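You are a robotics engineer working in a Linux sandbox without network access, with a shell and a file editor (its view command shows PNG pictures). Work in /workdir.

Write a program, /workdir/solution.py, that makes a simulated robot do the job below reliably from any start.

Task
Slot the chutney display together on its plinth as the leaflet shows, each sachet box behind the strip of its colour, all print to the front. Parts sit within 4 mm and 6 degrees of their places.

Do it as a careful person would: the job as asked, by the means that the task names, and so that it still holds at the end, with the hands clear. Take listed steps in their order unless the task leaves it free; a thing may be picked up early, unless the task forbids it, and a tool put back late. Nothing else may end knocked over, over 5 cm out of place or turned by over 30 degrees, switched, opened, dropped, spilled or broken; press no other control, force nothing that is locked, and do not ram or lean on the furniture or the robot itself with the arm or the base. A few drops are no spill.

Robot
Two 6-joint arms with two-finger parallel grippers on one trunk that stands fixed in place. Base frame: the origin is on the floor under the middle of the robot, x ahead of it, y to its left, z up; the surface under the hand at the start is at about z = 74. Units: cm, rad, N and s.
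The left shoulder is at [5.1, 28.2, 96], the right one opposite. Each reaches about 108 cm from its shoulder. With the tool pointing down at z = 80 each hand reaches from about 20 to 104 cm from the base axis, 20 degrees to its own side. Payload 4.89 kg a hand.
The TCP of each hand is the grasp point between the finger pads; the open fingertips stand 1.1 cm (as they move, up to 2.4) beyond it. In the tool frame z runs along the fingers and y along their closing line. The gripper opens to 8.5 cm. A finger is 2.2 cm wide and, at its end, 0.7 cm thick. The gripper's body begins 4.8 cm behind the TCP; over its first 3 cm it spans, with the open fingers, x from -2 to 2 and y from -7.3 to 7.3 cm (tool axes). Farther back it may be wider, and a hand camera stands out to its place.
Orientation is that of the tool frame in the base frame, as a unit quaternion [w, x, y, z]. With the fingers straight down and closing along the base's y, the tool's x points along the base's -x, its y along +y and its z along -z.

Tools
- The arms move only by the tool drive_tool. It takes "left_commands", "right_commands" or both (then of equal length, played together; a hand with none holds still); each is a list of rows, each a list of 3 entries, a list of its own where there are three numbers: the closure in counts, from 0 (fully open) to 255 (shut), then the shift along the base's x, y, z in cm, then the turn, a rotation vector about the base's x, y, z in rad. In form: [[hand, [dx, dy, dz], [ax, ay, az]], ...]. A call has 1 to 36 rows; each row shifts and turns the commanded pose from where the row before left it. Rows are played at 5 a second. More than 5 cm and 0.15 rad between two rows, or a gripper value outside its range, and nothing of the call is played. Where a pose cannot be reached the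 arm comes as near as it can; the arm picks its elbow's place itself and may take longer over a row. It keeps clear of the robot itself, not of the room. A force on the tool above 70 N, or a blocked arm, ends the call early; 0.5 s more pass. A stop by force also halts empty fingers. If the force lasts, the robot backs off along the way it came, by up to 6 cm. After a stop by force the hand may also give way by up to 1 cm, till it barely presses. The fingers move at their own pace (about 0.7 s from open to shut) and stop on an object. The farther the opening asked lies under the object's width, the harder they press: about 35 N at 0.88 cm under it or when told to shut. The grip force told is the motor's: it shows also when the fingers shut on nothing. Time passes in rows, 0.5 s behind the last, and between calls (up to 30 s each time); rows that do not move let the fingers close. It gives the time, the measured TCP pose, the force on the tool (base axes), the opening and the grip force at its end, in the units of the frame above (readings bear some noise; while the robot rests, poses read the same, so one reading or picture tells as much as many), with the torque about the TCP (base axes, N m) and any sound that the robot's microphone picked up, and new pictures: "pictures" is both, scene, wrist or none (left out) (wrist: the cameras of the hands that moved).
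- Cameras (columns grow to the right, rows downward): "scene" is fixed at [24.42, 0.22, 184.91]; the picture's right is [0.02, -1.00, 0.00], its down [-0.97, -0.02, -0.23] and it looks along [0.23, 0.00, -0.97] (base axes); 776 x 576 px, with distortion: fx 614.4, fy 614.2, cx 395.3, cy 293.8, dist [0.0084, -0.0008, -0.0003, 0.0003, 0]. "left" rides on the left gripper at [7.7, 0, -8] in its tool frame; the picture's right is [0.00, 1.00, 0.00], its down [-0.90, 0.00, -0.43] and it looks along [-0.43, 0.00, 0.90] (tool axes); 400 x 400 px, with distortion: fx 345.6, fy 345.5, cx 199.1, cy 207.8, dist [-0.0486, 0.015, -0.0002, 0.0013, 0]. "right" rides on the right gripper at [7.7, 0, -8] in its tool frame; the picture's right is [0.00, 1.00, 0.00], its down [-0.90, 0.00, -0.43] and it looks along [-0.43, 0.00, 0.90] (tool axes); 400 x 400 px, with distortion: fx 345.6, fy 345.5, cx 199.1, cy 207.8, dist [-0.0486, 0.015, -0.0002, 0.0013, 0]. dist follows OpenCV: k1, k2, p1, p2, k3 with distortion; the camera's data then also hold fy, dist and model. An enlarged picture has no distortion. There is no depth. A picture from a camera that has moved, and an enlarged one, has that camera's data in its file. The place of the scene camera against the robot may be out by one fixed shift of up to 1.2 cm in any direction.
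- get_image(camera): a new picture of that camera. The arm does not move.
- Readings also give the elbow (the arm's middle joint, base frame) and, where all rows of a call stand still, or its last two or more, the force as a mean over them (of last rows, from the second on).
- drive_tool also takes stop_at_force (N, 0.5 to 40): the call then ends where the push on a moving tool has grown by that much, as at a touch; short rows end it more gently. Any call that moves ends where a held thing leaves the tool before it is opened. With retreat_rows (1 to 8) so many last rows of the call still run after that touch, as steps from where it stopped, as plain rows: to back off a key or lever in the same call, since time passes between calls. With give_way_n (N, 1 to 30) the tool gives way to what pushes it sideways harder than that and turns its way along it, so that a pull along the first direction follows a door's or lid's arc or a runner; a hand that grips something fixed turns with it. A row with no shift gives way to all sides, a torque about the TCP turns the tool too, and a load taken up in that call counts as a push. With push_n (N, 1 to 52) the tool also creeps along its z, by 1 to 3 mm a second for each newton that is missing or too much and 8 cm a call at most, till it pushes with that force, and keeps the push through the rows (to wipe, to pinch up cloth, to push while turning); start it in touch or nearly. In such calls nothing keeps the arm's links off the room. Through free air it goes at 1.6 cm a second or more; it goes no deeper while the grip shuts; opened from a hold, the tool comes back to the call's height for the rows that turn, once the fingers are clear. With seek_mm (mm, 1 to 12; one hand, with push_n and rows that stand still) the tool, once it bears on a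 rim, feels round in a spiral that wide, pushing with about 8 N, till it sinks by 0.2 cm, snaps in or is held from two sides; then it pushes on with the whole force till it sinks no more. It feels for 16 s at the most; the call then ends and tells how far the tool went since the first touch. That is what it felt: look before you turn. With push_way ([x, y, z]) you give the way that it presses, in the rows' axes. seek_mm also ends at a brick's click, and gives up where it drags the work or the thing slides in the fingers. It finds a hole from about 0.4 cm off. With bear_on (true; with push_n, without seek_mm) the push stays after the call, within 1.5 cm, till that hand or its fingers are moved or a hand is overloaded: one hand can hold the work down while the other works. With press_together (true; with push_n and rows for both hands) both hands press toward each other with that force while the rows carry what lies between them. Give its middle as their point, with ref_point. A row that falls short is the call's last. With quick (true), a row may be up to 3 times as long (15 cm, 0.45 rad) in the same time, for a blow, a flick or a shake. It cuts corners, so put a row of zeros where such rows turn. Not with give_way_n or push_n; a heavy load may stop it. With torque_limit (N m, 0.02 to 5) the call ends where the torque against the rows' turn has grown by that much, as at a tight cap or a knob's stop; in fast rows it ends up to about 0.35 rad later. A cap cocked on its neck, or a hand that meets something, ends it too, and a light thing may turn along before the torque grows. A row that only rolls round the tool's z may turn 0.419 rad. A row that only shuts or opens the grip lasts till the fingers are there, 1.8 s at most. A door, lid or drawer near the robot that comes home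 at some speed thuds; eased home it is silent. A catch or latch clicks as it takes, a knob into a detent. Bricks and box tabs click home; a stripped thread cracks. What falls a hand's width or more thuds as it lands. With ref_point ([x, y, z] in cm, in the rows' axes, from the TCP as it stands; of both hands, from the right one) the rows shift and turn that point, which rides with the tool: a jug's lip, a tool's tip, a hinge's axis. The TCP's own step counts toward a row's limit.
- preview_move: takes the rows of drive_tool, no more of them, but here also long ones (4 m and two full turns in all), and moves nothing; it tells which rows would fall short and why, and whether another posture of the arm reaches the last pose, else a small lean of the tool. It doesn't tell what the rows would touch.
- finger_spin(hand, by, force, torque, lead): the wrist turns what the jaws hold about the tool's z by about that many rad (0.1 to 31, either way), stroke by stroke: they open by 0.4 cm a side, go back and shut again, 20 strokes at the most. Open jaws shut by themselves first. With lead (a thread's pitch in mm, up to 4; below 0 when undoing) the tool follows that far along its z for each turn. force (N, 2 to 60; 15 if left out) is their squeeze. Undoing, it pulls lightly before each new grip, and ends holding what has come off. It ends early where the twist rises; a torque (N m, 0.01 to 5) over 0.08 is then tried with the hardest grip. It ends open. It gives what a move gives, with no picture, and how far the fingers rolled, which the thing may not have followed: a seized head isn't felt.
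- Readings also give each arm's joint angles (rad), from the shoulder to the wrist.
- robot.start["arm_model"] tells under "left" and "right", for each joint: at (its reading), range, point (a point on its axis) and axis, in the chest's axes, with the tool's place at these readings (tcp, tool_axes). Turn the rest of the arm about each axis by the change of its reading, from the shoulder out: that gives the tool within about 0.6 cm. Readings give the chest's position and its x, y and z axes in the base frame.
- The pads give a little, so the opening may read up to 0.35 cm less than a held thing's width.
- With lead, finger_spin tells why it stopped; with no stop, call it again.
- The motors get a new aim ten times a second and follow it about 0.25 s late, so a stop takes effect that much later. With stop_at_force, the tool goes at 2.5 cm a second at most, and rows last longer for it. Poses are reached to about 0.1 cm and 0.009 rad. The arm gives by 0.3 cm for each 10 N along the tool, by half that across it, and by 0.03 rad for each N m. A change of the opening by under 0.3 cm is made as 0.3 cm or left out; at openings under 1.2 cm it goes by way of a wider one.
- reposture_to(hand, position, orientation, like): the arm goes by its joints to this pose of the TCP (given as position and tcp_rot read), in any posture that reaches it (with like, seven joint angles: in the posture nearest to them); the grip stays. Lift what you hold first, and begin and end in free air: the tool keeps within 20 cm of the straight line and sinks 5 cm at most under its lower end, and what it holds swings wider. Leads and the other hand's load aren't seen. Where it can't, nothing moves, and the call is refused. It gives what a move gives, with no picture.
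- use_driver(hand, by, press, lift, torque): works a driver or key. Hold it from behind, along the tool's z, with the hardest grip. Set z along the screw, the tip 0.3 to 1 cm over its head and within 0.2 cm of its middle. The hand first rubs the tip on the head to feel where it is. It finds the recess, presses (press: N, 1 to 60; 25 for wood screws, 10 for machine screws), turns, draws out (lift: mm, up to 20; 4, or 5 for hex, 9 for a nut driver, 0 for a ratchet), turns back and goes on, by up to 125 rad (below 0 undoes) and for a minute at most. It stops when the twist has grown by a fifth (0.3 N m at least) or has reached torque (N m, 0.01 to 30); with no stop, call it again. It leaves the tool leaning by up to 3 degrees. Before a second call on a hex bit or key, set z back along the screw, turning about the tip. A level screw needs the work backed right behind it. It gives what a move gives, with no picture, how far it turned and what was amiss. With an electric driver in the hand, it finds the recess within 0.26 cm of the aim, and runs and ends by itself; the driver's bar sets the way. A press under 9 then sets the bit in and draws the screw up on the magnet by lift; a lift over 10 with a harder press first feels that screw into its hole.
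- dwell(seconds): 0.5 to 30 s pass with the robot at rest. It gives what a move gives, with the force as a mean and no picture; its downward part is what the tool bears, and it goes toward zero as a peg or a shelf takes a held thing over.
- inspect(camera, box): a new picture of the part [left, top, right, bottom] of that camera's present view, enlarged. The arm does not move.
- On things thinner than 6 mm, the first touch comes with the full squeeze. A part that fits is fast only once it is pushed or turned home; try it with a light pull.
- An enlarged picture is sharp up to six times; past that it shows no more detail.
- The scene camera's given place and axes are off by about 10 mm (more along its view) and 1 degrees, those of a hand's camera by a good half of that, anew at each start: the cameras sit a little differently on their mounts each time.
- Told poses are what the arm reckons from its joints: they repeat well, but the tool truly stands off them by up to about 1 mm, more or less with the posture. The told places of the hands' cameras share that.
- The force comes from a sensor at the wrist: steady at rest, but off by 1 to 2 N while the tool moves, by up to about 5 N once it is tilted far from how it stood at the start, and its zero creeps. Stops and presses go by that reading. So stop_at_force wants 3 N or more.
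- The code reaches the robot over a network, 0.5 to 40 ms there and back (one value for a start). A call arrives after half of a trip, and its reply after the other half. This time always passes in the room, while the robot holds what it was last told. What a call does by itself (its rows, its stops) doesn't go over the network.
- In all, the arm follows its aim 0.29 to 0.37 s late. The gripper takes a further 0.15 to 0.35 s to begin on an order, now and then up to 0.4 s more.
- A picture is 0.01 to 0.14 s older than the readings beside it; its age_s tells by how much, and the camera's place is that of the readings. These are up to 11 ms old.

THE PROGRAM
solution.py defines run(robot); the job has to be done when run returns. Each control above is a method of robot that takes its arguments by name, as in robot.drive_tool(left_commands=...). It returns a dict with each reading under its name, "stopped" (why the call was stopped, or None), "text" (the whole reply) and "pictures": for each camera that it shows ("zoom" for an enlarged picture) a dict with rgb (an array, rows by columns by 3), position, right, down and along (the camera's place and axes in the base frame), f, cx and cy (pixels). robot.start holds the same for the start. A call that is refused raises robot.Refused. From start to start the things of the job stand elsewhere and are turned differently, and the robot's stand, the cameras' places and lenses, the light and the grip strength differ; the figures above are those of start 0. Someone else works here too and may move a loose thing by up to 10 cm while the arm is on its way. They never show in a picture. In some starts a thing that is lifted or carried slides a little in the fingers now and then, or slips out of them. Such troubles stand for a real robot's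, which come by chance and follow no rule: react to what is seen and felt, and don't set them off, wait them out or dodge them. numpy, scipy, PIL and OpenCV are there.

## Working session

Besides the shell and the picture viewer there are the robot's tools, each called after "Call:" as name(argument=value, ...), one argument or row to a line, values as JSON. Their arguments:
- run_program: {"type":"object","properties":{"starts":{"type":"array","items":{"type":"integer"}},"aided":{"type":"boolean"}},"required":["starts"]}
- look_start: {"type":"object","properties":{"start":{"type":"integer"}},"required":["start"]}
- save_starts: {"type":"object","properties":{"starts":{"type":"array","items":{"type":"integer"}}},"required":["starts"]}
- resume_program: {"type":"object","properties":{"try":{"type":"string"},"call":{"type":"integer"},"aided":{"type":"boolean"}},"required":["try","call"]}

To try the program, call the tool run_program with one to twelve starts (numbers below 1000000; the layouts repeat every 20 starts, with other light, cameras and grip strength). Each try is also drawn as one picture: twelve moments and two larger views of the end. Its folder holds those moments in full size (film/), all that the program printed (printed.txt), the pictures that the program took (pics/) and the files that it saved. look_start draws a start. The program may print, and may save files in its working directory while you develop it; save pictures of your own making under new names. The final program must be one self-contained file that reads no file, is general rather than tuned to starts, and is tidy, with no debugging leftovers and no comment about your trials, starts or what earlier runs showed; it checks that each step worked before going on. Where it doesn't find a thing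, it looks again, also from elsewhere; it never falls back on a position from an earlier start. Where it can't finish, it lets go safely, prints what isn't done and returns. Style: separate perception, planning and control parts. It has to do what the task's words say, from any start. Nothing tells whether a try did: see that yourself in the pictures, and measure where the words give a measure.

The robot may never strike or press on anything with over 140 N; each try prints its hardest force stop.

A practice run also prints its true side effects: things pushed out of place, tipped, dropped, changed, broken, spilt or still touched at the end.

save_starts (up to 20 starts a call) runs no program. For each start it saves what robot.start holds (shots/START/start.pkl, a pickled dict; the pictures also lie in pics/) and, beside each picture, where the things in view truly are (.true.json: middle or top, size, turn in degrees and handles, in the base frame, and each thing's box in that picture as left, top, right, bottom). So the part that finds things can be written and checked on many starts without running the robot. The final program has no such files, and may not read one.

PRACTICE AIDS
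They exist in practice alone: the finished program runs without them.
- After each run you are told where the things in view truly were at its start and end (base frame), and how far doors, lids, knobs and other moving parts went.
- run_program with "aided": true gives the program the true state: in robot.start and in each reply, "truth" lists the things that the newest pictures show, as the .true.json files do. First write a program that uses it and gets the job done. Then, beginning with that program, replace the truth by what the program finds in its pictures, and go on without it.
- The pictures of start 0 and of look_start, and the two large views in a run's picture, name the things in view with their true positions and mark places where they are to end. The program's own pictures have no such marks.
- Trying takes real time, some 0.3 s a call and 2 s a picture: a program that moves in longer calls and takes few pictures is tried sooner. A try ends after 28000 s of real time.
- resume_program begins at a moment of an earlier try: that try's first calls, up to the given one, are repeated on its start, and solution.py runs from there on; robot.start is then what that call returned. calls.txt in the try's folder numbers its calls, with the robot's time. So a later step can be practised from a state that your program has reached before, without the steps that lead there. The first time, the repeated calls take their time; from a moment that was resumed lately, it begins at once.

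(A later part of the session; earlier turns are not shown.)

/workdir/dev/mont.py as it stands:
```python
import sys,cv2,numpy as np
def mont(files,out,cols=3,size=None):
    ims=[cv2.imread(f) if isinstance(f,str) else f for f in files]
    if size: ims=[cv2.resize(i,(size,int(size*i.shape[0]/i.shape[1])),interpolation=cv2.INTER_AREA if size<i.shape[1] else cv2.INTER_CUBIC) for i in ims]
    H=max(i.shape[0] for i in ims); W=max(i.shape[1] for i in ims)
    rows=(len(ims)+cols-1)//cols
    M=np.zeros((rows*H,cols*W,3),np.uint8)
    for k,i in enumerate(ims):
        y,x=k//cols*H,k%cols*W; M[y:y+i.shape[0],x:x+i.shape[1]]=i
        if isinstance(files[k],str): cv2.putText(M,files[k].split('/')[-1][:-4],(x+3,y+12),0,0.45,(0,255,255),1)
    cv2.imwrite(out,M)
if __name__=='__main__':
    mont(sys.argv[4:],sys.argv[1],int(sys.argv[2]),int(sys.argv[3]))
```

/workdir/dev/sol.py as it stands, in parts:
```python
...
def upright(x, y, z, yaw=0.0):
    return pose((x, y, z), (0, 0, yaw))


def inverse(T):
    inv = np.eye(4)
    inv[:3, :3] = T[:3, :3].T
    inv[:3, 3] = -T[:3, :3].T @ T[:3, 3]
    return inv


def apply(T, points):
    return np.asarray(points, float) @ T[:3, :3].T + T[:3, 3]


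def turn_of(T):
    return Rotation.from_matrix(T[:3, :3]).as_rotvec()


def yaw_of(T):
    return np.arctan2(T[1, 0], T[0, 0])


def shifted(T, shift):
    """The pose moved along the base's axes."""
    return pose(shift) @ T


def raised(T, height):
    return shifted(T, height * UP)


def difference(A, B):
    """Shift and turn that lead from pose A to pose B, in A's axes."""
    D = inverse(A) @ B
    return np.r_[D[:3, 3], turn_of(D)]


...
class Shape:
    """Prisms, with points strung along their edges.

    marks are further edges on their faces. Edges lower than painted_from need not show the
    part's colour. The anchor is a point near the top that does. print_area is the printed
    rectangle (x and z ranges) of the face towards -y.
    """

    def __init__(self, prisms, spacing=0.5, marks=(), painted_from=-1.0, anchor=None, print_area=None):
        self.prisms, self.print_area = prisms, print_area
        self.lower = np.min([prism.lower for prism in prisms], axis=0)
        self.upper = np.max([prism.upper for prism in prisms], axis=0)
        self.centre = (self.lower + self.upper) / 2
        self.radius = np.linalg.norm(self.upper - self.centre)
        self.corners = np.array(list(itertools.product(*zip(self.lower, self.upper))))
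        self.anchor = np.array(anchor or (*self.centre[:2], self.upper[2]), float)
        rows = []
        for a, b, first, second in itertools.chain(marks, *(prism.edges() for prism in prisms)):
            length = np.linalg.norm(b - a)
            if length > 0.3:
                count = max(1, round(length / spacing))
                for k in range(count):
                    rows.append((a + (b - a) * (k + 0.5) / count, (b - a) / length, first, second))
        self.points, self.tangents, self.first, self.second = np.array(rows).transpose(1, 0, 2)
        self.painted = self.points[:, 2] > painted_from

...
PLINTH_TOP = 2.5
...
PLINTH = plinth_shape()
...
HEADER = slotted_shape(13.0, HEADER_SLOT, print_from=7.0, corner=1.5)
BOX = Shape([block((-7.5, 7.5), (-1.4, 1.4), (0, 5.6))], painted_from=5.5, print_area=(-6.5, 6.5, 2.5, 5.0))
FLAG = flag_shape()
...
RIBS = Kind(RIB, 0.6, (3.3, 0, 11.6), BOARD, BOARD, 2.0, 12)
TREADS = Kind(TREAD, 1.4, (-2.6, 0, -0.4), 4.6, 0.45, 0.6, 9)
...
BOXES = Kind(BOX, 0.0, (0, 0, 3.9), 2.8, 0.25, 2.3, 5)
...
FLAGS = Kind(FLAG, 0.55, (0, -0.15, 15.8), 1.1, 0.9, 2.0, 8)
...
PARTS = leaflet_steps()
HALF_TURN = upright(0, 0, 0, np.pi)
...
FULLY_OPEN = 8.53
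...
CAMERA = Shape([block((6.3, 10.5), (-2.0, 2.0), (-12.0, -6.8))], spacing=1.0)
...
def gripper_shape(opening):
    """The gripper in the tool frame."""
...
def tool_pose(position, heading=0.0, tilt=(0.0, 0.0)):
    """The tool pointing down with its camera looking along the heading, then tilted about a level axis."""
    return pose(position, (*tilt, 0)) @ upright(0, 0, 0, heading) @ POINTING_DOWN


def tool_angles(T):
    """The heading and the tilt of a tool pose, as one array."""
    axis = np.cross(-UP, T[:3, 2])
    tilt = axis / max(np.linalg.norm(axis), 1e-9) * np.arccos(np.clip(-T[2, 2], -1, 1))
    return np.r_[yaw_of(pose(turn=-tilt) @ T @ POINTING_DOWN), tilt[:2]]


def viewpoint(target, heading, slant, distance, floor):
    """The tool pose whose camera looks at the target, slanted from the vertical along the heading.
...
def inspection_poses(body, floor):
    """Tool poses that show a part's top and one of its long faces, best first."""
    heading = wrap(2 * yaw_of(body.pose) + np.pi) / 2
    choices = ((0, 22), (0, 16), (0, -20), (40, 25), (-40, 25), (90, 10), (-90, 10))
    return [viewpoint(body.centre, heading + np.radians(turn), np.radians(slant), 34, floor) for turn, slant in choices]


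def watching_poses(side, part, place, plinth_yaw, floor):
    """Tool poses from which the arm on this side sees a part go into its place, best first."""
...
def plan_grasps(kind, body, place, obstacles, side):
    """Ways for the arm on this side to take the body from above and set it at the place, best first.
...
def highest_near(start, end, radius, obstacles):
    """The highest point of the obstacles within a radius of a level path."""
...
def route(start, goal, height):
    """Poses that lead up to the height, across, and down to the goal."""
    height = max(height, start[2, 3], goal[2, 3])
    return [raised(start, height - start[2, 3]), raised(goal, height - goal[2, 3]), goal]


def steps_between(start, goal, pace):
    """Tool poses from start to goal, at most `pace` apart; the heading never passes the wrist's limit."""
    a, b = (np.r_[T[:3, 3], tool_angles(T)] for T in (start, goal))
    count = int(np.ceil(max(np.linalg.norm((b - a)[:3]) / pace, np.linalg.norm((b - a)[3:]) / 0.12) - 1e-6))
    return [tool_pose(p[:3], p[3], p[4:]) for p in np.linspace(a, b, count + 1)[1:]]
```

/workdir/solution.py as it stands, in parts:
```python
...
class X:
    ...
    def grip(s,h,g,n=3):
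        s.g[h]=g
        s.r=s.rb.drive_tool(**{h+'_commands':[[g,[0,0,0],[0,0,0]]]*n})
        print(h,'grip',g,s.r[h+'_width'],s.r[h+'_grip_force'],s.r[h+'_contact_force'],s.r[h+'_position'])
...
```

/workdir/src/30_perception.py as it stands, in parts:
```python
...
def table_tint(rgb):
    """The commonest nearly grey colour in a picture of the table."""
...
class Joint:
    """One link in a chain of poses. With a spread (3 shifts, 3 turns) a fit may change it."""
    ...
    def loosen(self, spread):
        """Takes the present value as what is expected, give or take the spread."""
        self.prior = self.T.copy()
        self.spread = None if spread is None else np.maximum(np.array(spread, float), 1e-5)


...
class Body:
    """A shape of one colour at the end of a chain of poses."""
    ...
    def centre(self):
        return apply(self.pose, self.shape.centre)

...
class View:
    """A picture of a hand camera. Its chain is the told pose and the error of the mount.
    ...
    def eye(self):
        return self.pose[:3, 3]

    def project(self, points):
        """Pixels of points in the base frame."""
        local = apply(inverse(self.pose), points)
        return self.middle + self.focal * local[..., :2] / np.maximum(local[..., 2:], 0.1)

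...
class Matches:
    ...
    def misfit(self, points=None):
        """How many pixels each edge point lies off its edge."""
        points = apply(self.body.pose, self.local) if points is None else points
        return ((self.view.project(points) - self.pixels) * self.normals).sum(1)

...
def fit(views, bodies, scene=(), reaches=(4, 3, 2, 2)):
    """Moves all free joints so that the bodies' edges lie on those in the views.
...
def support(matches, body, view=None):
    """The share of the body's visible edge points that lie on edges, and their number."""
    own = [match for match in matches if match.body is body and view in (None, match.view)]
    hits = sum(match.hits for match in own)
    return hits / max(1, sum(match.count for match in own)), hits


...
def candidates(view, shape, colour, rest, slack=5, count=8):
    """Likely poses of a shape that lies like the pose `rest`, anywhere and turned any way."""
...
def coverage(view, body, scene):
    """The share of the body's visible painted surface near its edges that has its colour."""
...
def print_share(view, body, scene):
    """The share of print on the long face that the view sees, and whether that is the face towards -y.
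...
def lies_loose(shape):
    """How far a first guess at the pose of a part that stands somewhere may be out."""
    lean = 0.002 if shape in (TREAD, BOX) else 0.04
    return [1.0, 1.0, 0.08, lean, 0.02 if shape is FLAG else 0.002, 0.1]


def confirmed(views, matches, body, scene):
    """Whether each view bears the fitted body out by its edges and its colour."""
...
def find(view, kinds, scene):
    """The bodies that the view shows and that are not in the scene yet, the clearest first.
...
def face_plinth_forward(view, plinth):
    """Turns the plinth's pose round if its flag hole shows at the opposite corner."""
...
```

View /tmp/m.png

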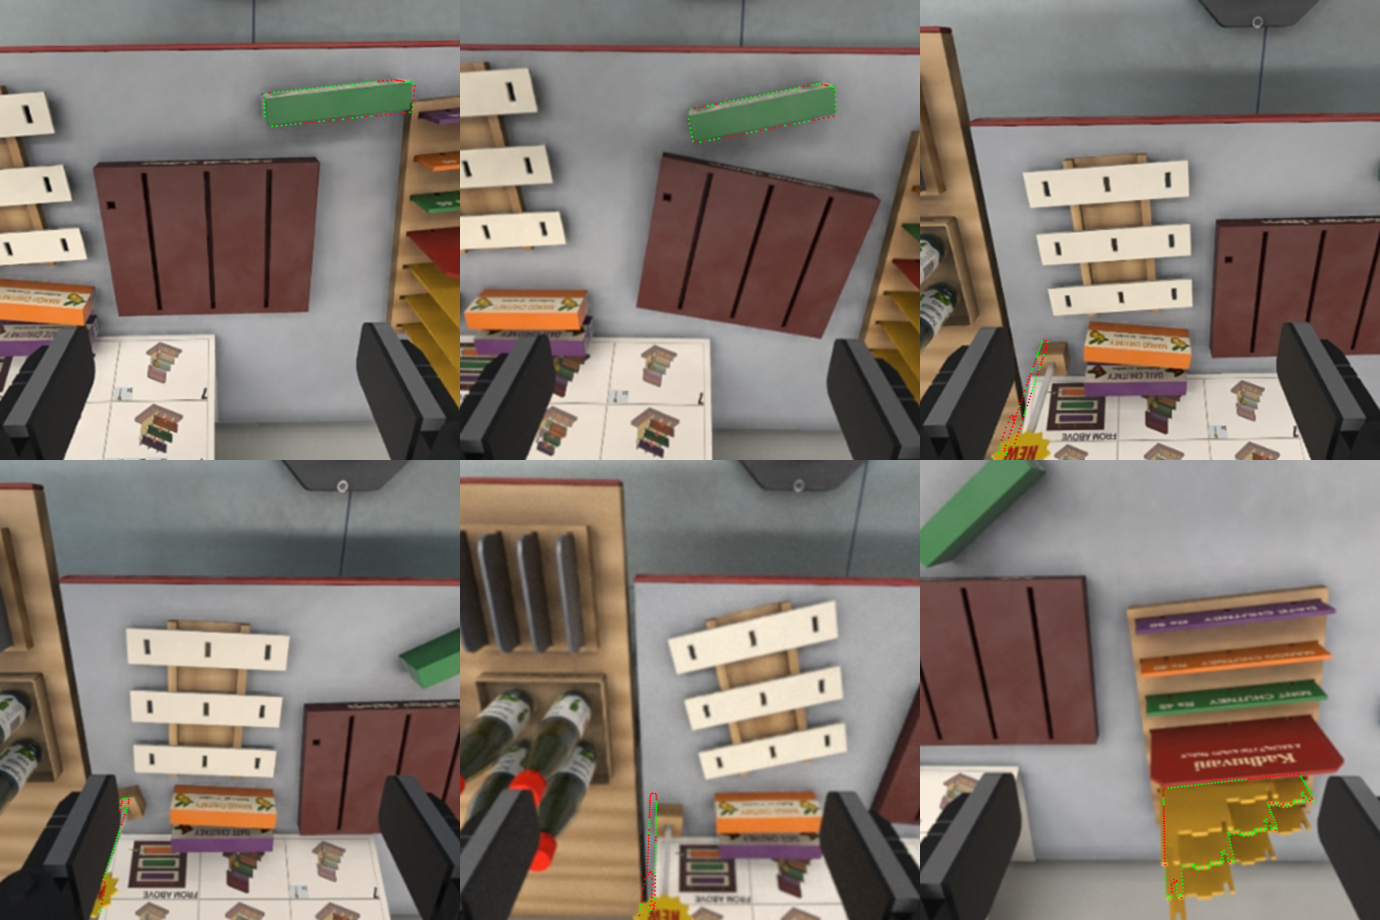

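```bash
cd /workdir && python3 - <<'E'
g=open('src/10_geometry.py').read()
g=g.replace('''    marks are further edges on their faces. Edges lower than painted_from need not show the
    part's colour. The anchor''','''    marks are further edges on their faces. Edges lower than plain_from are left out, and those
    lower than painted_from need not show the part's colour. The anchor''')
g=g.replace("marks=(), painted_from=-1.0,","marks=(), plain_from=-np.inf, painted_from=-np.inf,")
g=g.replace("            if length > 0.3:","            if length > 0.3 and max(a[2], b[2]) > plain_from:")
open('src/10_geometry.py','w').write(g)
k=open('src/20_kit.py').read()
k=k.replace("(0, 5.6))], painted_from=5.5, print_area","(0, 5.6))], plain_from=0.1, painted_from=5.5,\n            print_area")
open('src/20_kit.py','w').write(k)
p=open('src/40_planning.py').read()
p=p.replace("def steps_between(start, goal, pace):","def steps_between(start, goal, pace, turn):").replace("at most `pace` apart;","at most `pace` and `turn` apart;").replace("/ 0.12) - 1e-6))","/ turn) - 1e-6))")
open('src/40_planning.py','w').write(p)
E
cat > src/50_control.py <<'E'


# ======================================================================================
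# Control
# ======================================================================================

TRAVEL, CARRY, APPROACH, CREEP = 4.5, 3.0, 0.5, 0.25  # cm a row
COUNTS_PER_CM = 255 / FULLY_OPEN
MOST_ROWS = 36


class Setback(Exception):
    """A step did not work out."""


class Arm:
    """One arm with its gripper and its camera. Both arms share the dict of readings."""

    def __init__(self, robot, readings, name):
        self.robot, self.readings, self.name = robot, readings, name
        self.side = 1 if name == "left" else -1
        self.aim = self.pose
        self.closure = 0
        self.mount = Joint(np.eye(4))
        self.tint = np.ones(3)
        self.first_view = View(robot.start["pictures"][name], self.mount)
        self.first_pose = self.pose

    @property
    def pose(self):
        w, x, y, z = self.readings[f"{self.name}_tcp_rot"]
        return pose(self.readings[f"{self.name}_position"], Rotation.from_quat([x, y, z, w]).as_rotvec())

    @property
    def width(self):
        return self.readings[f"{self.name}_width"]

    def holds(self, width):
        """Whether the fingers press on something this wide."""
        return self.readings[f"{self.name}_grip_force"] > 4 and -min(0.45, 0.6 * width) < self.width - width < 0.3

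    def _rows(self, goals, pace, turn):
        rows, last = [], self.aim
        for goal in goals:
            for step in steps_between(last, goal, pace, turn):
                rows.append([self.closure, (step - last)[:3, 3].tolist(), turn_of(step @ inverse(last)).tolist()])
                last = step
        return rows, last

    def _still(self, count):
        return [[self.closure, [0, 0, 0], [0, 0, 0]]] * count

    def _play(self, rows, **options):
        for first in range(0, len(rows), MOST_ROWS):
            reply = self.robot.drive_tool(**{f"{self.name}_commands": rows[first:first + MOST_ROWS]}, **options)
            self.readings.update(reply)
            if reply["stopped"]:
                log(self.name, "stopped:", reply["stopped"], reply[f"{self.name}_position"], reply[f"{self.name}_contact_force"], self.width)  #DEV
                return False
        return True

    def can_reach(self, goals):
        rows, _ = self._rows(goals, pace=60, turn=0.8)
        return not rows or "short" not in self.robot.preview_move(**{f"{self.name}_commands": rows})["text"]

    def move(self, goals, pace=TRAVEL, guard=None):
        """Goes through the poses, stopping at a touch of `guard` N. Returns whether it got to the last."""
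        rows, last = self._rows(goals, pace, turn=0.12)
        if not rows:
            return True
        finished = self._play(rows + self._still(2), **({"stop_at_force": guard} if guard else {}))
        miss = difference(last, self.pose)
        shift, turn = np.linalg.norm(miss[:3]), np.linalg.norm(miss[3:])
        # The aim is kept apart from the readings, which show it rounded, unless the two have parted.
        self.aim = (last if turn < 0.03 else self.pose).copy()
        self.aim[:3, 3] = (last if finished and shift < 0.6 else self.pose)[:3, 3]
        return finished and shift < 0.6 and turn < 0.03

    def go(self, goals, pace=TRAVEL):
        """A move through free air, which has to arrive."""
        if not self.move(goals, pace):
            raise Setback(f"the {self.name} arm did not get where it was sent")

    def recentre(self):
        """Takes up the readings as the aim where they lie farther from it than rounding explains."""
        astray = np.abs(self.pose[:3, 3] - self.aim[:3, 3]) > 0.1
        if astray.any(): log("recentre", self.pose[:3, 3] - self.aim[:3, 3])  #DEV
        self.aim[:3, 3] = np.where(astray, self.pose[:3, 3], self.aim[:3, 3])

    def set_opening(self, opening):
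        closure = int(np.clip(round((FULLY_OPEN - opening) * COUNTS_PER_CM), 0, 255))
        if closure != self.closure:
            self.closure = closure
            self._play(self._still(2))

    def outline(self):
        """The gripper as a body that may hide things."""
        return Body(gripper_shape(round(max(self.width, 0), 1)), None, Joint(self.pose))

    def picture(self, points=None):
        """A new picture, enlarged on the points if these fill only a part of it."""
        if points is not None:
            pixels = self.first_view.project(apply(self.first_pose @ inverse(self.pose), points))
            size = self.first_view.size
            half = max(np.ptp(pixels, axis=0).max() / 2 + 18, 70)
            if half < 0.43 * size.min():
                middle = np.clip((pixels.min(0) + pixels.max(0)) / 2, half, size - half)
                box = [int(value) for value in np.r_[middle - half, middle + half]]
                return self.robot.inspect(camera=self.name, box=box)["pictures"]["zoom"]
        return self.robot.get_image(camera=self.name)["pictures"][self.name]
E
cat > src/60_job.py <<'E'


# ======================================================================================
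# The job
# ======================================================================================

TABLE_GUESS = 74.0
CLEAR_HEIGHT = 24.0   # over the table: an empty hand travels at least this high
SURVEY_HEIGHT = 40.0
SURVEY_SPOTS = ((44, -5), (36, -32), (36, 30), (54, -40), (56, 30), (26, -5), (26, 26), (70, 34),
                (66, -28), (26, -35), (44, 10), (62, 0), (44, -52), (44, 48))
CALIBRATION_VIEWS = ((0, 25, 42), (0, 2, 34), (-70, 24, 37), (40, 24, 37), (-25, 42, 42))  # heading, slant, distance
HOVER = 1.5
NUDGES = ((0, 0), (0, 0), (0.12, 0), (-0.12, 0), (0, -0.12), (0, 0.12))

# How far things may be from where they are expected: three shifts and three turns.
PLINTH_PLAY = (0.25, 0.25, 0.15, 0.0005, 0.0005, 0.008)
RIB_PLAY = (0.04, 0.03, 0.02, 0.012, 0.001, 0.002)
SEATED_PLAY = (0.15, 0.1, 0.03, 0.015, 0.002, 0.008)
UNSEATED_PLAY = (0.4, 0.4, 0.4, 0.04, 0.04, 0.04)
OWN_VIEW_PLAY = (0.02, 0.02, 0.04, 0.0005, 0.0005, 0.0005)
OTHER_VIEW_PLAY = (0.12, 0.12, 0.12, 0.002, 0.002, 0.002)


class Job:
    """What is known of the table, and the steps that build the display."""

    def __init__(self, robot):
        readings = dict(robot.start)
        self.left, self.right = (Arm(robot, readings, name) for name in ("left", "right"))
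        self.plinth = None
        self.loose = []
        self.placed = {}

    # ---- What stands where ----

    @property
    def table(self):
        return self.plinth.pose[2, 3] if self.plinth else TABLE_GUESS

    @property
    def display(self):
        return ([self.plinth] if self.plinth else []) + list(self.placed.values())

    @property
    def scene(self):
        return self.display + self.loose

    @property
    def floor(self):
        """The height under which a looking hand does not go."""
        return max([self.table + CLEAR_HEIGHT] + [body.corners[:, 2].max() + 2 for body in self.scene])

    def loose_like(self, part):
        return [body for body in self.loose if body.shape is part.kind.shape and body.colour == part.colour]

    def missing(self):
        """For each sort of part that is still needed but not located, one such part and their number."""
        needed = {}
        for part in PARTS:
            if part not in self.placed:
                needed.setdefault((part.kind, part.colour), []).append(part)
        counts = [(parts[0], len(parts) - len(self.loose_like(parts[0]))) for parts in needed.values()]
        return [(part, count) for part, count in counts if count > 0]

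    def place_of(self, part):
        """Where the part belongs now: what the ribs carry goes with their lean."""
        shift = np.zeros(3)
        if part.kind not in (RIBS, FLAGS):
            _, y, z = part.place[:3, 3]
            for rib in PARTS[:3]:
                point = np.array([rib.place[0, 3], y, z + part.kind.entry])
                shift += (apply(self.placed[rib].chain[1].T @ inverse(rib.place), point) - point) * (1, 1, 0) / 3
        return self.plinth.pose @ shifted(part.place, shift)

    # ---- Getting about ----

    def other(self, arm):
        return self.right if arm is self.left else self.left

    def path_to(self, arm, goal):
        top = highest_near(arm.aim[:3, 3], goal[:3, 3], 12, self.scene)
        return route(arm.aim, goal, max(self.table + CLEAR_HEIGHT, top + 2) + 3)

    def travel(self, arm, goals):
        """Takes an empty hand to the first of the poses that it can reach."""
        for goal in goals:
            if np.allclose(goal, arm.aim, atol=0.02):
                return
            self.make_room(self.other(arm), goal, 19)
            path = self.path_to(arm, goal)
            if arm.can_reach(path):
                return arm.go(path)
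        raise Setback(f"the {arm.name} arm cannot reach")

    def park(self, arm):
        arm.go(self.path_to(arm, tool_pose((42, 46 * arm.side, self.table + SURVEY_HEIGHT))))

    def make_room(self, arm, spot, distance=34):
        """Parks the arm if it is near the spot or beyond it."""
        offset = arm.aim[:2, 3] - spot[:2, 3]
        if np.linalg.norm(offset) < distance or offset[1] * arm.side < 0:
            self.park(arm)

    def look(self, arm, points=None):
        other = self.other(arm)
        screens = [arm.outline(), other.outline(), Body(CAMERA, None, Joint(other.pose))]
        return View(arm.picture(points), arm.mount, screens, arm.tint)

    def survey_views(self):
        """Yields views of the table from one spot after the other."""
        for x, y in SURVEY_SPOTS:
            arm = self.left if y > 0 else self.right
            goal = tool_pose((x, y, self.table + SURVEY_HEIGHT))
            self.make_room(self.other(arm), goal, 28)
            if arm.can_reach(self.path_to(arm, goal)):
                self.travel(arm, [goal])
                arm.set_opening(FULLY_OPEN)
                yield self.look(arm)

    # ---- Finding things ----

    def set_up(self):
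        """Finds the plinth and calibrates both hand cameras on it."""
        for arm in (self.left, self.right):
            self.travel(arm, [tool_pose((44, 22 * arm.side, self.table + SURVEY_HEIGHT))])
            arm.tint = table_tint(arm.picture()["rgb"])
        for view in self.survey_views():
            self.plinth = find_plinth(view, TABLE_GUESS)
            if self.plinth and all(self.calibrate(arm) for arm in (self.right, self.left)):
                return
            self.plinth = None
        raise Setback("the plinth was not found")

    def calibrate(self, arm):
        self.make_room(self.other(arm), self.plinth.pose, 45)
        views = []
        for heading, slant, distance in CALIBRATION_VIEWS:
            target = apply(self.plinth.pose, (0, 0, PLINTH_TOP))
            self.travel(arm, [viewpoint(target, np.radians(heading * arm.side + turn), np.radians(slant), distance,
                                        self.floor) for turn in (0, 20, -20, 45, -45)])
            views.append(self.look(arm))
        face_plinth_forward(views[1], self.plinth)
        arm.mount.T = np.eye(4)
        ok = calibrate(views, arm.mount, self.plinth)  #DEV
        log("calibrated", arm.name, ok, difference(np.eye(4), arm.mount.T), show(self.plinth)); return ok  #DEV
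        return calibrate(views, arm.mount, self.plinth)

    def search(self, view):
        """Adds the missing parts that the view shows to the loose ones."""
        kinds = [(part.kind.shape, part.colour, upright(0, 0, self.table + part.kind.rest), count)
                 for part, count in self.missing()]
        self.loose += find(view, kinds, self.scene)
        log("search: missing", [(p.name, n) for p, n in self.missing()])  #DEV

    def survey(self, part=None):
        """Looks over the table till this part, or else every part, is located."""
        for view in self.survey_views():
            self.search(view)
            if not self.missing() or (part and self.loose_like(part)):
                return

    def inspect(self, arm, body):
        """Looks at a loose part afresh and measures it. Returns the view, or None if the part has gone."""
        arm.set_opening(FULLY_OPEN)
        self.make_room(self.other(arm), body.pose)
        self.travel(arm, inspection_poses(body, self.floor))
        near = [other for other in self.loose if np.linalg.norm(other.centre - body.centre) < 9]
        view = self.look(arm, np.vstack([other.corners for other in near]))
        found = refit([view], near, self.scene, (12, 8, 5, 3, 2))
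        log("inspect", show(body), body in found, len(found), len(near))  #DEV
        if body not in found:
            self.loose.remove(body)
            self.search(self.look(arm))
            return None
        if body.shape.print_area and not face_print_forward(view, body, self.scene):
            raise Setback("its print could not be made out")
        return view

    # ---- Picking up ----

    def choose(self, part):
        """The arm and the loose body to use for this part."""
        if not self.loose_like(part):
            self.survey(part)
        if not self.loose_like(part):
            raise Setback("it was not found")
        body = min(self.loose_like(part), key=lambda body: (cramped(body.centre), body.centre[0]))
        beside = body.centre[1] - self.plinth.centre[1]
        middle = abs(beside) < 17
        return (self.left if (body.centre[1] > 5 if middle else beside > 0) else self.right), body

    def grasp_for(self, arm, part, body):
        """The best grasp of the body that the arm can reach, with the pose above it."""
        obstacles = [other for other in self.scene if other is not body]
        for grasp in plan_grasps(part.kind, body, self.place_of(part), obstacles, arm.side):
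            depth = body.shape.upper[2] - part.kind.grip[2] if part.kind is not RIBS else 4.0
            above = raised(grasp.tool, depth + 2.5)
            if grasp.room > 0.05 and arm.can_reach(self.path_to(arm, above) + [grasp.tool]):
                return grasp, above
        raise Setback("no grasp of it has room and is in reach")

    def pick(self, arm, part, body):
        """Grips the body and lifts it clear. Returns it as a body that rides with the tool."""
        kind = part.kind
        wide = self.inspect(arm, body)
        if wide is None:
            raise Setback("it was no longer where it had been seen")
        grasp, above = self.grasp_for(arm, part, body)
        arm.set_opening(grasp.opening)
        self.travel(arm, [above])
        near = [other for other in self.loose if np.linalg.norm(other.centre - body.centre) < 9]
        if body not in refit([wide, self.look(arm)], near, self.scene, (6, 4, 3, 2)):
            raise Setback("it was no longer where it had been seen")
        grasp, above = self.grasp_for(arm, part, body)
        log("grasp", show(body), "opening", grasp.opening, "room %.2f" % grasp.room, np.degrees(tool_angles(grasp.tool)))  #DEV
        arm.set_opening(grasp.opening)
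        arm.recentre()
        arm.go([above])
        if not arm.move([grasp.tool], APPROACH, guard=6):
            raise Setback("the fingers touched something on the way down")
        arm.set_opening(kind.width - kind.squeeze)
        log("gripped", arm.width, arm.readings[f"{arm.name}_grip_force"], arm.readings[f"{arm.name}_contact_force"])  #DEV
        if not arm.holds(kind.width):
            raise Setback("the fingers did not close on it")
        self.loose.remove(body)
        out = arm.aim @ pose((0, 0, -3))
        arm.move([out], APPROACH, guard=25)
        if not arm.holds(kind.width):
            raise Setback("it slipped out of the fingers")
        slide = (0.5, 0.03, 0.5, 0.03 if kind is TREADS else 0.008, 0.05, 0.005)
        return Body(body.shape, body.colour, Joint(arm.pose), Joint(np.eye(4), slide), Joint(grasp.in_hand))

    # ---- Setting down ----

    def watch(self, arm, part):
        """Sends the free arm to where it sees the part's place."""
        arm.set_opening(FULLY_OPEN)
        self.travel(arm, self.posts(arm, part))

    def posts(self, arm, part):
        return watching_poses(arm.side, part, self.place_of(part), yaw_of(self.plinth.pose), self.floor)

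    def measure(self, arm, body, own_view=True):
        """Fits the display and one more body to both cameras' views. Returns whether the body is borne out."""
        watcher = self.other(arm)
        region = np.vstack([body.corners, self.plinth.corners])
        views = [self.look(watcher, region)] + ([self.look(arm)] if own_view else [])
        fit(views[:1], [body], self.scene, (22, 14, 9))
        self.plinth.chain[0].loosen(PLINTH_PLAY)
        for view, play in zip(views, (OTHER_VIEW_PLAY, OWN_VIEW_PLAY)):
            view.chain[0].loosen(play)
        matches = fit(views, self.display + [body], self.loose, (7, 5, 3, 2, 2))
        dump("measure", views, matches); log("   support", ["%.2f/%d" % support(matches, b, v) for b in (body, self.plinth) for v in views], "slip", pose6(body.chain[1].T if len(body.chain) > 2 else inverse(body.chain[1].prior) @ body.chain[1].T), "plinth", pose6(inverse(self.plinth.chain[0].prior) @ self.plinth.pose), "view", pose6(inverse(views[0].chain[0].prior) @ views[0].chain[0].T)[:22])  #DEV
        if support(matches, self.plinth, views[0])[0] < 0.45:
            raise Setback("the plinth is no longer where it was")
        return confirmed(views[:1], matches, body, self.scene)

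    def carry(self, arm, part, held):
        """Brings the held part over its place."""
        in_hand = inverse(held.chain[0].T) @ held.pose
        goal = raised(self.place_of(part), part.kind.entry + HOVER) @ inverse(in_hand)
        corners = apply(goal @ in_hand, held.shape.corners) - goal[:3, 3]
        top = highest_near(arm.aim[:3, 3], goal[:3, 3], np.linalg.norm(corners[:, :2], axis=1).max() + 3, self.scene)
        path = route(arm.aim, goal, max(top + 2.5, self.table + 22) - corners[:, 2].min())
        arm.move(path[:2], CARRY)
        if arm.holds(part.kind.width):
            arm.move([raised(goal, 2)], CARRY)
        if not arm.holds(part.kind.width):
            raise Setback("it slipped out of the fingers")
        arm.move([goal], APPROACH, guard=6)

    def line_up(self, arm, part, held, nudge):
        """Corrects the held part's pose till it hangs straight over its place. Returns the tool's pose for the seat."""
        for _ in range(4):
            held.chain[0].T = arm.pose
            if not arm.holds(part.kind.width):
                raise Setback("it slipped out of the fingers")
            if not self.measure(arm, held):
                raise Setback("it could not be seen in the hand")
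            place = self.place_of(part) @ pose((*nudge, 0))
            hover = raised(place, part.kind.entry + HOVER)
            miss = difference(hover, held.pose)
            in_hand = inverse(arm.pose) @ held.pose
            log("line up", part.name, pose6(inverse(hover) @ held.pose), "ribs", (inverse(self.plinth.pose @ part.place) @ self.place_of(part))[:2, 3])  #DEV
            arm.recentre()
            arm.move([hover @ inverse(in_hand)], APPROACH, guard=6)
            if np.linalg.norm(miss[:3]) < 0.5 and np.linalg.norm(miss[3:]) < 0.025:
                # What the tool's turn is out by, through rounding, is made up for at the part's foot.
                seat = arm.aim.copy()
                seat[:3, 3] = arm.pose[:3, 3] + (place - arm.pose @ in_hand)[:3, 3]
                return seat
        raise Setback("it could not be lined up with its place")

    def seat(self, arm, part, held):
        """Lowers the held part into its place, trying again where it catches."""
        kind = part.kind
        for nudge in NUDGES:
            seat = self.line_up(arm, part, held, nudge)
            hover = raised(seat, kind.entry + HOVER)
            arm.move([hover, raised(seat, kind.entry + 0.5)], APPROACH, guard=6)
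            arm.move([raised(seat, -0.1)], CREEP, guard=kind.push)
            log("lowered", part.name, "%.2f" % (arm.pose[2, 3] - seat[2, 3]), arm.readings[f"{arm.name}_contact_force"], arm.readings[f"{arm.name}_wrist_torque"])  #DEV
            if not arm.holds(kind.width):
                raise Setback("it slipped out of the fingers")
            held.chain[0].T = arm.pose
            if arm.pose[2, 3] - seat[2, 3] < 0.3 and self.measure(arm, held, own_view=False):
                log("seated?", pose6(inverse(self.place_of(part)) @ held.pose))  #DEV
                if sits(held, self.place_of(part)):
                    return
            arm.move([raised(arm.aim, hover[2, 3] - arm.aim[2, 3])], APPROACH, guard=25)
        raise Setback("it would not go into its place")

    def let_go(self, arm, part):
        """Opens the fingers, backs off and checks that the part sits in its place."""
        kind = part.kind
        arm.set_opening(kind.width + (0.4 if kind is BOXES else 0.9))
        arm.move([raised(arm.aim, kind.shape.upper[2] - kind.grip[2] + 3)], APPROACH, guard=8)
        body = Body(kind.shape, part.colour, self.plinth.chain[0], Joint(part.place, UNSEATED_PLAY))
        if not self.measure(arm, body):
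            raise Setback("it was not in its place after letting go")
        log("PLACED", part.name, pose6(inverse(self.place_of(part)) @ body.pose))  #DEV
        if not sits(body, self.place_of(part)):
            self.loose.append(Body(body.shape, body.colour, Joint(body.pose)))
            raise Setback("it did not sit right after letting go")
        body.chain[1].spread = np.array(RIB_PLAY if kind is RIBS else SEATED_PLAY)
        self.placed[part] = body

    # ---- The whole ----

    def install(self, part):
        arm, body = self.choose(part)
        watcher = self.other(arm)
        if np.linalg.norm(self.posts(watcher, part)[0][:2, 3] - body.centre[:2]) > 36:
            self.make_room(arm, self.posts(watcher, part)[0], 19)
            self.watch(watcher, part)
        held = self.pick(arm, part, body)
        self.carry(arm, part, held)
        self.watch(watcher, part)
        self.seat(arm, part, held)
        self.let_go(arm, part)

    def build(self):
        self.set_up()
        self.survey()
        for part in PARTS:
            for attempt in range(4):
                try:
                    self.install(part)
                    break
                except Setback as setback:
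                    log("SETBACK", part.name, setback)  #DEV
                    trouble(self, part, setback)  #DEV
            else:
                raise Setback(f"{part.name}")


def run(robot):
    job = Job(robot)
    try:
        job.build()
        for arm in (job.left, job.right):
            job.park(arm)
        print("The display is built.")
    except Setback as setback:
        print("Not done:", setback)
E
cat >> src/30_perception.py <<'E'


def find_plinth(view, table):
    """The plinth as a camera that is not calibrated yet shows it, or None."""
    rated = []
    for T in candidates(view, PLINTH, "maroon", upright(0, 0, table), slack=9, count=4):
        guess = Body(PLINTH, "maroon", Joint(T, [2, 2, 2, 0.02, 0.02, 0.1]))
        share, hits = support(fit([view], [guess], reaches=(16, 12, 8, 5, 3, 2)), guess)
        if share > 0.7 and hits > 150:
            rated.append((share * hits, guess.pose))
    if not rated:
        return None
    T = max(rated, key=lambda entry: entry[0])[1]
    return Body(PLINTH, "maroon", Joint(upright(*T[:2, 3], table, yaw_of(T))))


def refit(views, bodies, scene, reaches):
    """Measures loose bodies anew. Returns those that the views bear out; the others keep their poses."""
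    for body in bodies:
        body.chain[0].loosen(lies_loose(body.shape))
    matches = fit(views, bodies, scene, reaches)
    dump("refit", views, matches); log("   support", ["%.2f/%d/%.2f" % (*support(matches, b, v), coverage(v, b, scene)) for b in bodies for v in views])  #DEV
    found = [body for body in bodies if confirmed(views, matches, body, scene)]
    for body in bodies:
        if body not in found:
            body.chain[0].T = body.chain[0].prior
    return found


def face_print_forward(view, body, scene):
    """Turns the body's pose round if its print is on the face towards +y. Returns whether it could tell."""
    seen = print_share(view, body, scene)
    log("   print", seen)  #DEV
    if seen is None:
        return False
    share, front = seen
    if (share > 0.04) != front and body.shape is not FLAG:
        body.chain[0].T = body.pose @ HALF_TURN
    return True


def sits(body, place):
    """Whether the body is at the place, well within what the job allows."""
    T = inverse(place) @ body.pose
    foot = body.shape.corners[body.shape.corners[:, 2] < 0.01]
    return (np.linalg.norm(T[:2, 3]) < 0.28 and np.abs(apply(T, foot)[:, 2]).max() < 0.28
            and np.linalg.norm(turn_of(T)) < np.radians(4))
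E
cat >> src/40_planning.py <<'E'


def cramped(point):
    """Whether the point lies so near under a shoulder that a hand cannot come straight down on it."""
    return np.hypot(point[0] - 6, abs(point[1]) - 42) < 27
E
cat > dev/tail.py <<'E'


# ---- dev only ----
import pickle, time, traceback
np.set_printoptions(precision=2, suppress=True, linewidth=200)
_LOG = []; _N = [0]; _JOB = [None]
def log(*a):
    t = _JOB[0].left.readings.get('time', 0) if _JOB[0] else 0
    with open('log.txt', 'a') as f: print('%5.0f' % t, *a, file=f)
def pose6(T):
    d = difference(np.eye(4), T); return '[%5.2f %5.2f %5.2f | %5.2f %5.2f %5.2f]' % (*d[:3], *np.degrees(d[3:]))
def show(b):
    return '%s %s yaw %.1f tilt %.1f' % (b.colour, b.centre, np.degrees(yaw_of(b.pose)), np.degrees(np.arccos(min(1, b.pose[2, 2]))))
def dump(name, views, matches):
    ims = []
    for view in views:
        im = np.clip(view.image * min(2.0, 120 / view.image.mean()), 0, 255).astype(np.uint8)[:, :, ::-1]
        s = 1.6; im = cv2.resize(im, None, fx=s, fy=s, interpolation=cv2.INTER_CUBIC)
        for m in matches:
            if m.view is view and m.count:
                for p, o in zip(view.project(apply(m.body.pose, m.local)), m.found & (abs(m.misfit()) < 1.2)):
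                    cv2.circle(im, tuple(np.round(((p + 0.5) * s - 0.5) * 4).astype(int).tolist()), 4, (255, 255, 0) if o else (255, 0, 255), -1, cv2.LINE_AA, 2)
        ims.append(im)
    _N[0] += 1; cv2.imwrite('d%03d.jpg' % _N[0], np.hstack(ims)); log('   dump', _N[0], name)
def trouble(job, part, setback):
    print('%.0f SETBACK' % job.left.readings['time'], part.name, setback)
    arm = [a for a in (job.left, job.right) if a.holds(part.kind.width)]
    if STOP_AT_SETBACK and ('slipped' in str(setback) or arm):
        job.left.robot.get_image(camera='scene'); job.look(job.left); job.look(job.right); raise SystemExit
STOP_AT_SETBACK = True
_init = Job.__init__
def _init2(self, robot):
    _init(self, robot); _JOB[0] = self
Job.__init__ = _init2
_run = run
def run(robot):
    try: _run(robot)
    except SystemExit: pass
    except Exception: print(traceback.format_exc()[-900:])
E
cat > build.sh <<'E'
#!/bin/bash
# build.sh dev  -> solution.py with logging;  build.sh final -> clean solution.py;  always dev/sol.py (clean)
cd /workdir; cat src/[0-9]*.py | grep -v '#DEV$' > dev/sol.py
if [ "$1" = dev ]; then cat src/[0-9]*.py dev/tail.py > solution.py; fi
if [ "$1" = final ]; then cp dev/sol.py solution.py; fi
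python3 -m py_compile dev/sol.py solution.py
E
./build.sh dev
```

```text
Sorry: IndentationError: expected an indented block after 'except' statement on line 1419 (sol.py, line 1420)
```

Call:
run_program(
  starts=[0],
)

```text
start 0: the program ran to its end; ended at 415 s after 374 calls; force stops 0; side effects: none; picture: runs/010_start0/film.png
truly, at the start (base frame, cm): display plinth middle [53.8, 4.0, 75.2], turned -91.0 degrees; stepped rib middle [62.3, 39.2, 84.0], turned -80.0 degrees; stepped rib middle [67.2, 40.1, 84.0], turned -80.0 degrees; stepped rib middle [72.1, 40.9, 84.0], turned -80.0 degrees; display tread middle [36.8, -25.5, 75.6], turned -93.0 degrees; orange front strip middle [47.5, 36.5, 77.6], turned -80.0 degrees; mango sachet box middle [63.1, -20.5, 76.8], turned -91.0 degrees; display tread middle [45.1, -25.8, 75.6], turned -93.0 degrees; green front strip middle [52.4, 37.4, 77.6], turned -80.0 degrees; mint sachet box middle [38.5, 1.6, 76.8], turned -94.0 degrees; display tread middle [53.3, -26.2, 75.6], turned -93.0 degrees; purple front strip middle [42.6, 35.6, 77.6], turned -80.0 degrees; date sachet box middle [67.5, -22.0, 76.8], turned -90.0 degrees; red header board middle [57.3, 38.3, 81.1], turned -80.0 degrees; star flag middle [60.8, -35.6, 85.2], turned -88.0 degrees; leaflet middle [79.4, -18.0, 87.3], turned -90.0 degrees
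truly, at the end (base frame, cm): display plinth middle [53.8, 4.0, 75.2], turned -91.0 degrees; stepped rib middle [53.9, 11.5, 83.9], turned -1.0 degrees; stepped rib middle [53.8, 4.0, 83.9], turned -1.0 degrees; stepped rib middle [53.7, -3.5, 83.9], turned -1.0 degrees; display tread middle [36.8, -25.5, 75.6], turned -93.0 degrees; orange front strip middle [47.5, 36.5, 77.6], turned -80.0 degrees; mango sachet box middle [63.1, -20.5, 76.8], turned -91.0 degrees; display tread middle [45.1, -25.8, 75.6], turned -93.0 degrees; green front strip middle [52.4, 37.4, 77.6], turned -80.0 degrees; mint sachet box middle [38.5, 1.6, 76.8], turned -94.0 degrees; display tread middle [53.3, -26.2, 75.6], turned -93.0 degrees; purple front strip middle [42.6, 35.6, 77.6], turned -80.0 degrees; date sachet box middle [67.5, -22.0, 76.8], turned -90.0 degrees; red header board middle [57.3, 38.3, 81.1], turned -80.0 degrees; star flag middle [60.8, -35.6, 85.2], turned -88.0 degrees; coriander sauce bottle middle [53.8, -49.2, 84.2], turned -140.0 degrees
302 SETBACK lowest tread it was not found
352 SETBACK lowest tread it was not found
402 SETBACK lowest tread it was not found
415 SETBACK lowest tread the right arm did not get where it was sent
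Not done: lowest tread
```

```bash
cd /workdir && wc -l src/*.py && grep -n '^def \|^class ' dev/sol.py | awk -F'[ (:]' '{print $3}' | sort | uniq -d; cut -c1-220 runs/010_start0/log.txt | grep -v dump | head -60
```

```text
   19 src/00_head.py
  190 src/10_geometry.py
  129 src/20_kit.py
  483 src/30_perception.py
  152 src/40_planning.py
  110 src/50_control.py
  366 src/60_job.py
 1449 total
   24 calibrated right True [-0.06 -0.01  2.   -0.   -0.01  0.01] maroon [53.87  3.97 75.31] yaw -90.9 tilt 0.0
   45 calibrated left True [0.19 0.56 1.29 0.01 0.   0.01] maroon [53.77  3.94 75.18] yaw -90.9 tilt 0.0
   52 search: missing [('left rib', 3), ('lowest tread', 3), ('orange strip', 1), ('green strip', 1), ('purple strip', 1), ('header', 1), ('flag', 1)]
   59 search: missing [('left rib', 3), ('lowest tread', 3), ('orange strip', 1), ('green strip', 1), ('purple strip', 1), ('header', 1)]
   65 search: missing [('left rib', 2), ('lowest tread', 3)]
   73 search: missing [('left rib', 2), ('lowest tread', 3)]
   76 search: missing [('lowest tread', 3)]
   81 search: missing [('lowest tread', 3)]
   85 search: missing [('lowest tread', 3)]
   88 search: missing [('lowest tread', 3)]
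   92 search: missing [('lowest tread', 3)]
   96 search: missing [('lowest tread', 3)]
  100 search: missing [('lowest tread', 3)]
  107 search: missing [('lowest tread', 3)]
  111 search: missing [('lowest tread', 3)]
  113 search: missing [('lowest tread', 3)]
  120    support ['0.97/168/1.00', '0.83/202/1.00', '0.89/235/1.00']
  120 inspect gold [62.27 39.12 84.03] yaw -79.4 tilt 1.0 True 3 3
  126    support ['0.97/168/1.00', '0.56/53/0.33', '0.84/205/0.90', '0.90/129/1.00', '0.88/232/1.00', '0.97/113/1.00']
  126 grasp gold [62.25 39.12 84.07] yaw -79.4 tilt 1.0 opening 2.7 room 0.71 [-79.41  -0.15  -0.96]
  126 recentre [-0.08  0.19 -0.02]
  133 gripped 0.52 31.9 [-0.7, -0.5, 0.1]
  144    support ['0.93/195', '0.85/64', '0.91/241', '0.94/111'] slip [ 0.06 -0.01  0.07 |  0.02  0.30  0.06] plinth [ 0.00 -0.02  0.05 |  0.00  0.00  0.03] view [ 0.05 -0.05 -0.02 | -
  144 line up left rib [-0.10  0.01 -0.12 | -0.02  0.09 -0.25] ribs [0. 0.]
  150 lowered left rib 0.02 [-1.2, 0.6, 4.0] [0.02, 0.05, 0.05]
  150    support ['0.92/139', '0.85/208'] slip [-0.00  0.00  0.07 | -0.13  0.23  0.01] plinth [-0.02  0.08  0.02 |  0.00 -0.00  0.01] view [ 0.01 -0.02 -0.00 |  
  150 seated? [-0.02  0.02 -0.00 |  0.12  0.02 -0.21]
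  157    support ['0.90/198', '0.94/119', '0.85/209', '0.84/152'] slip [-0.01  0.03 -0.00 | -0.03  0.02 -0.09] plinth [-0.05 -0.02 -0.00 |  0.00  0.00  0.01] view [ 0.07 -0.05  0.01 |  
  157 PLACED left rib [-0.01  0.03 -0.00 | -0.03  0.02 -0.09]
  163    support ['0.86/227/1.00', '0.84/204/1.00']
  163 inspect gold [67.18 39.98 84.04] yaw -79.5 tilt 1.0 True 2 2
  169    support ['0.85/224/1.00', '0.96/111/1.00', '0.84/204/0.96', '0.93/135/1.00']
  169 grasp gold [67.17 39.98 84.04] yaw -79.5 tilt 0.9 opening 2.7 room 0.72 [-79.47  -0.24  -0.89]
  169 recentre [-0.03  0.06 -0.12]
  176 gripped 0.52 32.6 [-0.5, -1.0, 0.0]
  187    support ['0.92/201', '0.91/68', '0.92/244', '0.84/110'] slip [-0.08  0.01  0.10 | -0.00  0.66  0.11] plinth [ 0.03  0.04 -0.00 | -0.00 -0.00 -0.00] view [ 0.00 -0.06 -0.04 | -
  187 line up middle rib [-0.10 -0.00  0.02 | -0.12  0.55 -0.07] ribs [0. 0.]
  193 lowered middle rib 0.01 [0.0, -0.1, 1.2] [0.01, 0.16, 0.02]
  193    support ['0.94/158', '0.80/195'] slip [-0.10  0.00  0.09 | -0.09  0.66 -0.05] plinth [-0.01  0.03  0.05 | -0.00 -0.00 -0.04] view [-0.00 -0.05 -0.02 | -
  193 seated? [ 0.02 -0.01 -0.03 | -0.02  0.10  0.12]
  200    support ['0.88/202', '0.92/121', '0.78/190', '0.80/149'] slip [ 0.03  0.00 -0.01 | -0.09  0.05  0.03] plinth [-0.07 -0.02 -0.00 | -0.00 -0.00 -0.03] view [ 0.05 -0.06 -0.01 | -
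  200 PLACED middle rib [ 0.03  0.00 -0.01 | -0.09  0.05  0.03]
  206    support ['0.92/243/1.00']
  206 inspect gold [72.09 40.9  84.06] yaw -79.5 tilt 1.0 True 1 1
  213    support ['0.90/240/1.00', '0.97/116/1.00']
  213 grasp gold [72.07 40.89 84.07] yaw -79.5 tilt 0.9 opening 2.7 room 3.08 [-79.46  -0.24  -0.9 ]
  220 gripped 0.52 32.5 [-0.8, -0.7, 0.4]
  231    support ['0.94/203', '0.85/64', '0.85/168', '0.79/69'] slip [-0.03  0.02  0.09 |  0.06  0.45  0.02] plinth [-0.01  0.03 -0.02 | -0.00 -0.00  0.01] view [ 0.05 -0.02  0.03 |  
  231 line up right rib [-0.05  0.06 -0.08 |  0.28  0.35 -0.31] ribs [0. 0.]
  237 lowered right rib 0.01 [-0.4, 0.4, 4.9] [0.06, 0.4, 0.04]
  237    support ['0.96/165', '0.85/152'] slip [-0.09 -0.00  0.07 | -0.20  0.63 -0.17] plinth [ 0.01  0.05  0.05 | -0.00 -0.00 -0.04] view [ 0.02 -0.02  0.02 |  
  237 seated? [ 0.02 -0.00 -0.00 |  0.43  0.07  0.04]
  244    support ['0.92/216', '0.98/125', '0.88/157', '0.66/89'] slip [ 0.03  0.03 -0.00 |  0.09 -0.03  0.01] plinth [-0.01 -0.05  0.00 | -0.01  0.00  0.03] view [ 0.07 -0.05  0.01 |  
  244 PLACED right rib [ 0.03  0.03 -0.00 |  0.09 -0.03  0.01]
  252 search: missing [('lowest tread', 3)]
  256 search: missing [('lowest tread', 3)]
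  260 search: missing [('lowest tread', 3)]
  263 search: missing [('lowest tread', 3)]
  266 search: missing [('lowest tread', 3)]
  270 search: missing [('lowest tread', 3)]
```

```bash
cd /workdir && sed -i 's/^                    trouble(self, part, setback)  #DEV/&\n                    pass/' src/60_job.py && ./build.sh dev && ls runs/010_start0/pics | head -8; python3 - <<'E'
import sys; sys.path.insert(0,'/workdir/dev')
from util import *
for f in sorted(glob.glob('runs/010_start0/pics/*.png'))[:16]:
    im=cv2.imread(f)[:,:,::-1]; print(f[-14:],table_tint(im),end=' ')
mont(sorted(glob.glob('runs/010_start0/pics/*.png'))[:18],'/tmp/m.png',6,220)
E
```

```text
000_left.json
000_left.png
000_right.json
000_right.png
000_scene.json
000_scene.png
003_left.json
003_left.png
s/000_left.png [0.92 1.   1.12] /000_right.png [1.02 1.   1.03] /000_scene.png [0.91 1.   1.11] s/003_left.png [0.92 1.   1.12] /006_right.png [1.02 1.   1.04] /012_right.png [0.98 1.   1.1 ] /015_right.png [0.97 1.   1.11] /019_right.png [0.97 1.   1.11] /022_right.png [0.98 1.   1.11] /026_right.png [0.98 1.   1.11] /029_right.png [0.98 1.   1.11] s/034_left.png [0.92 1.   1.12] s/038_left.png [0.92 1.   1.12] s/041_left.png [0.92 1.   1.12] s/045_left.png [0.92 1.   1.13] s/048_left.png [0.92 1.   1.12] 
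```

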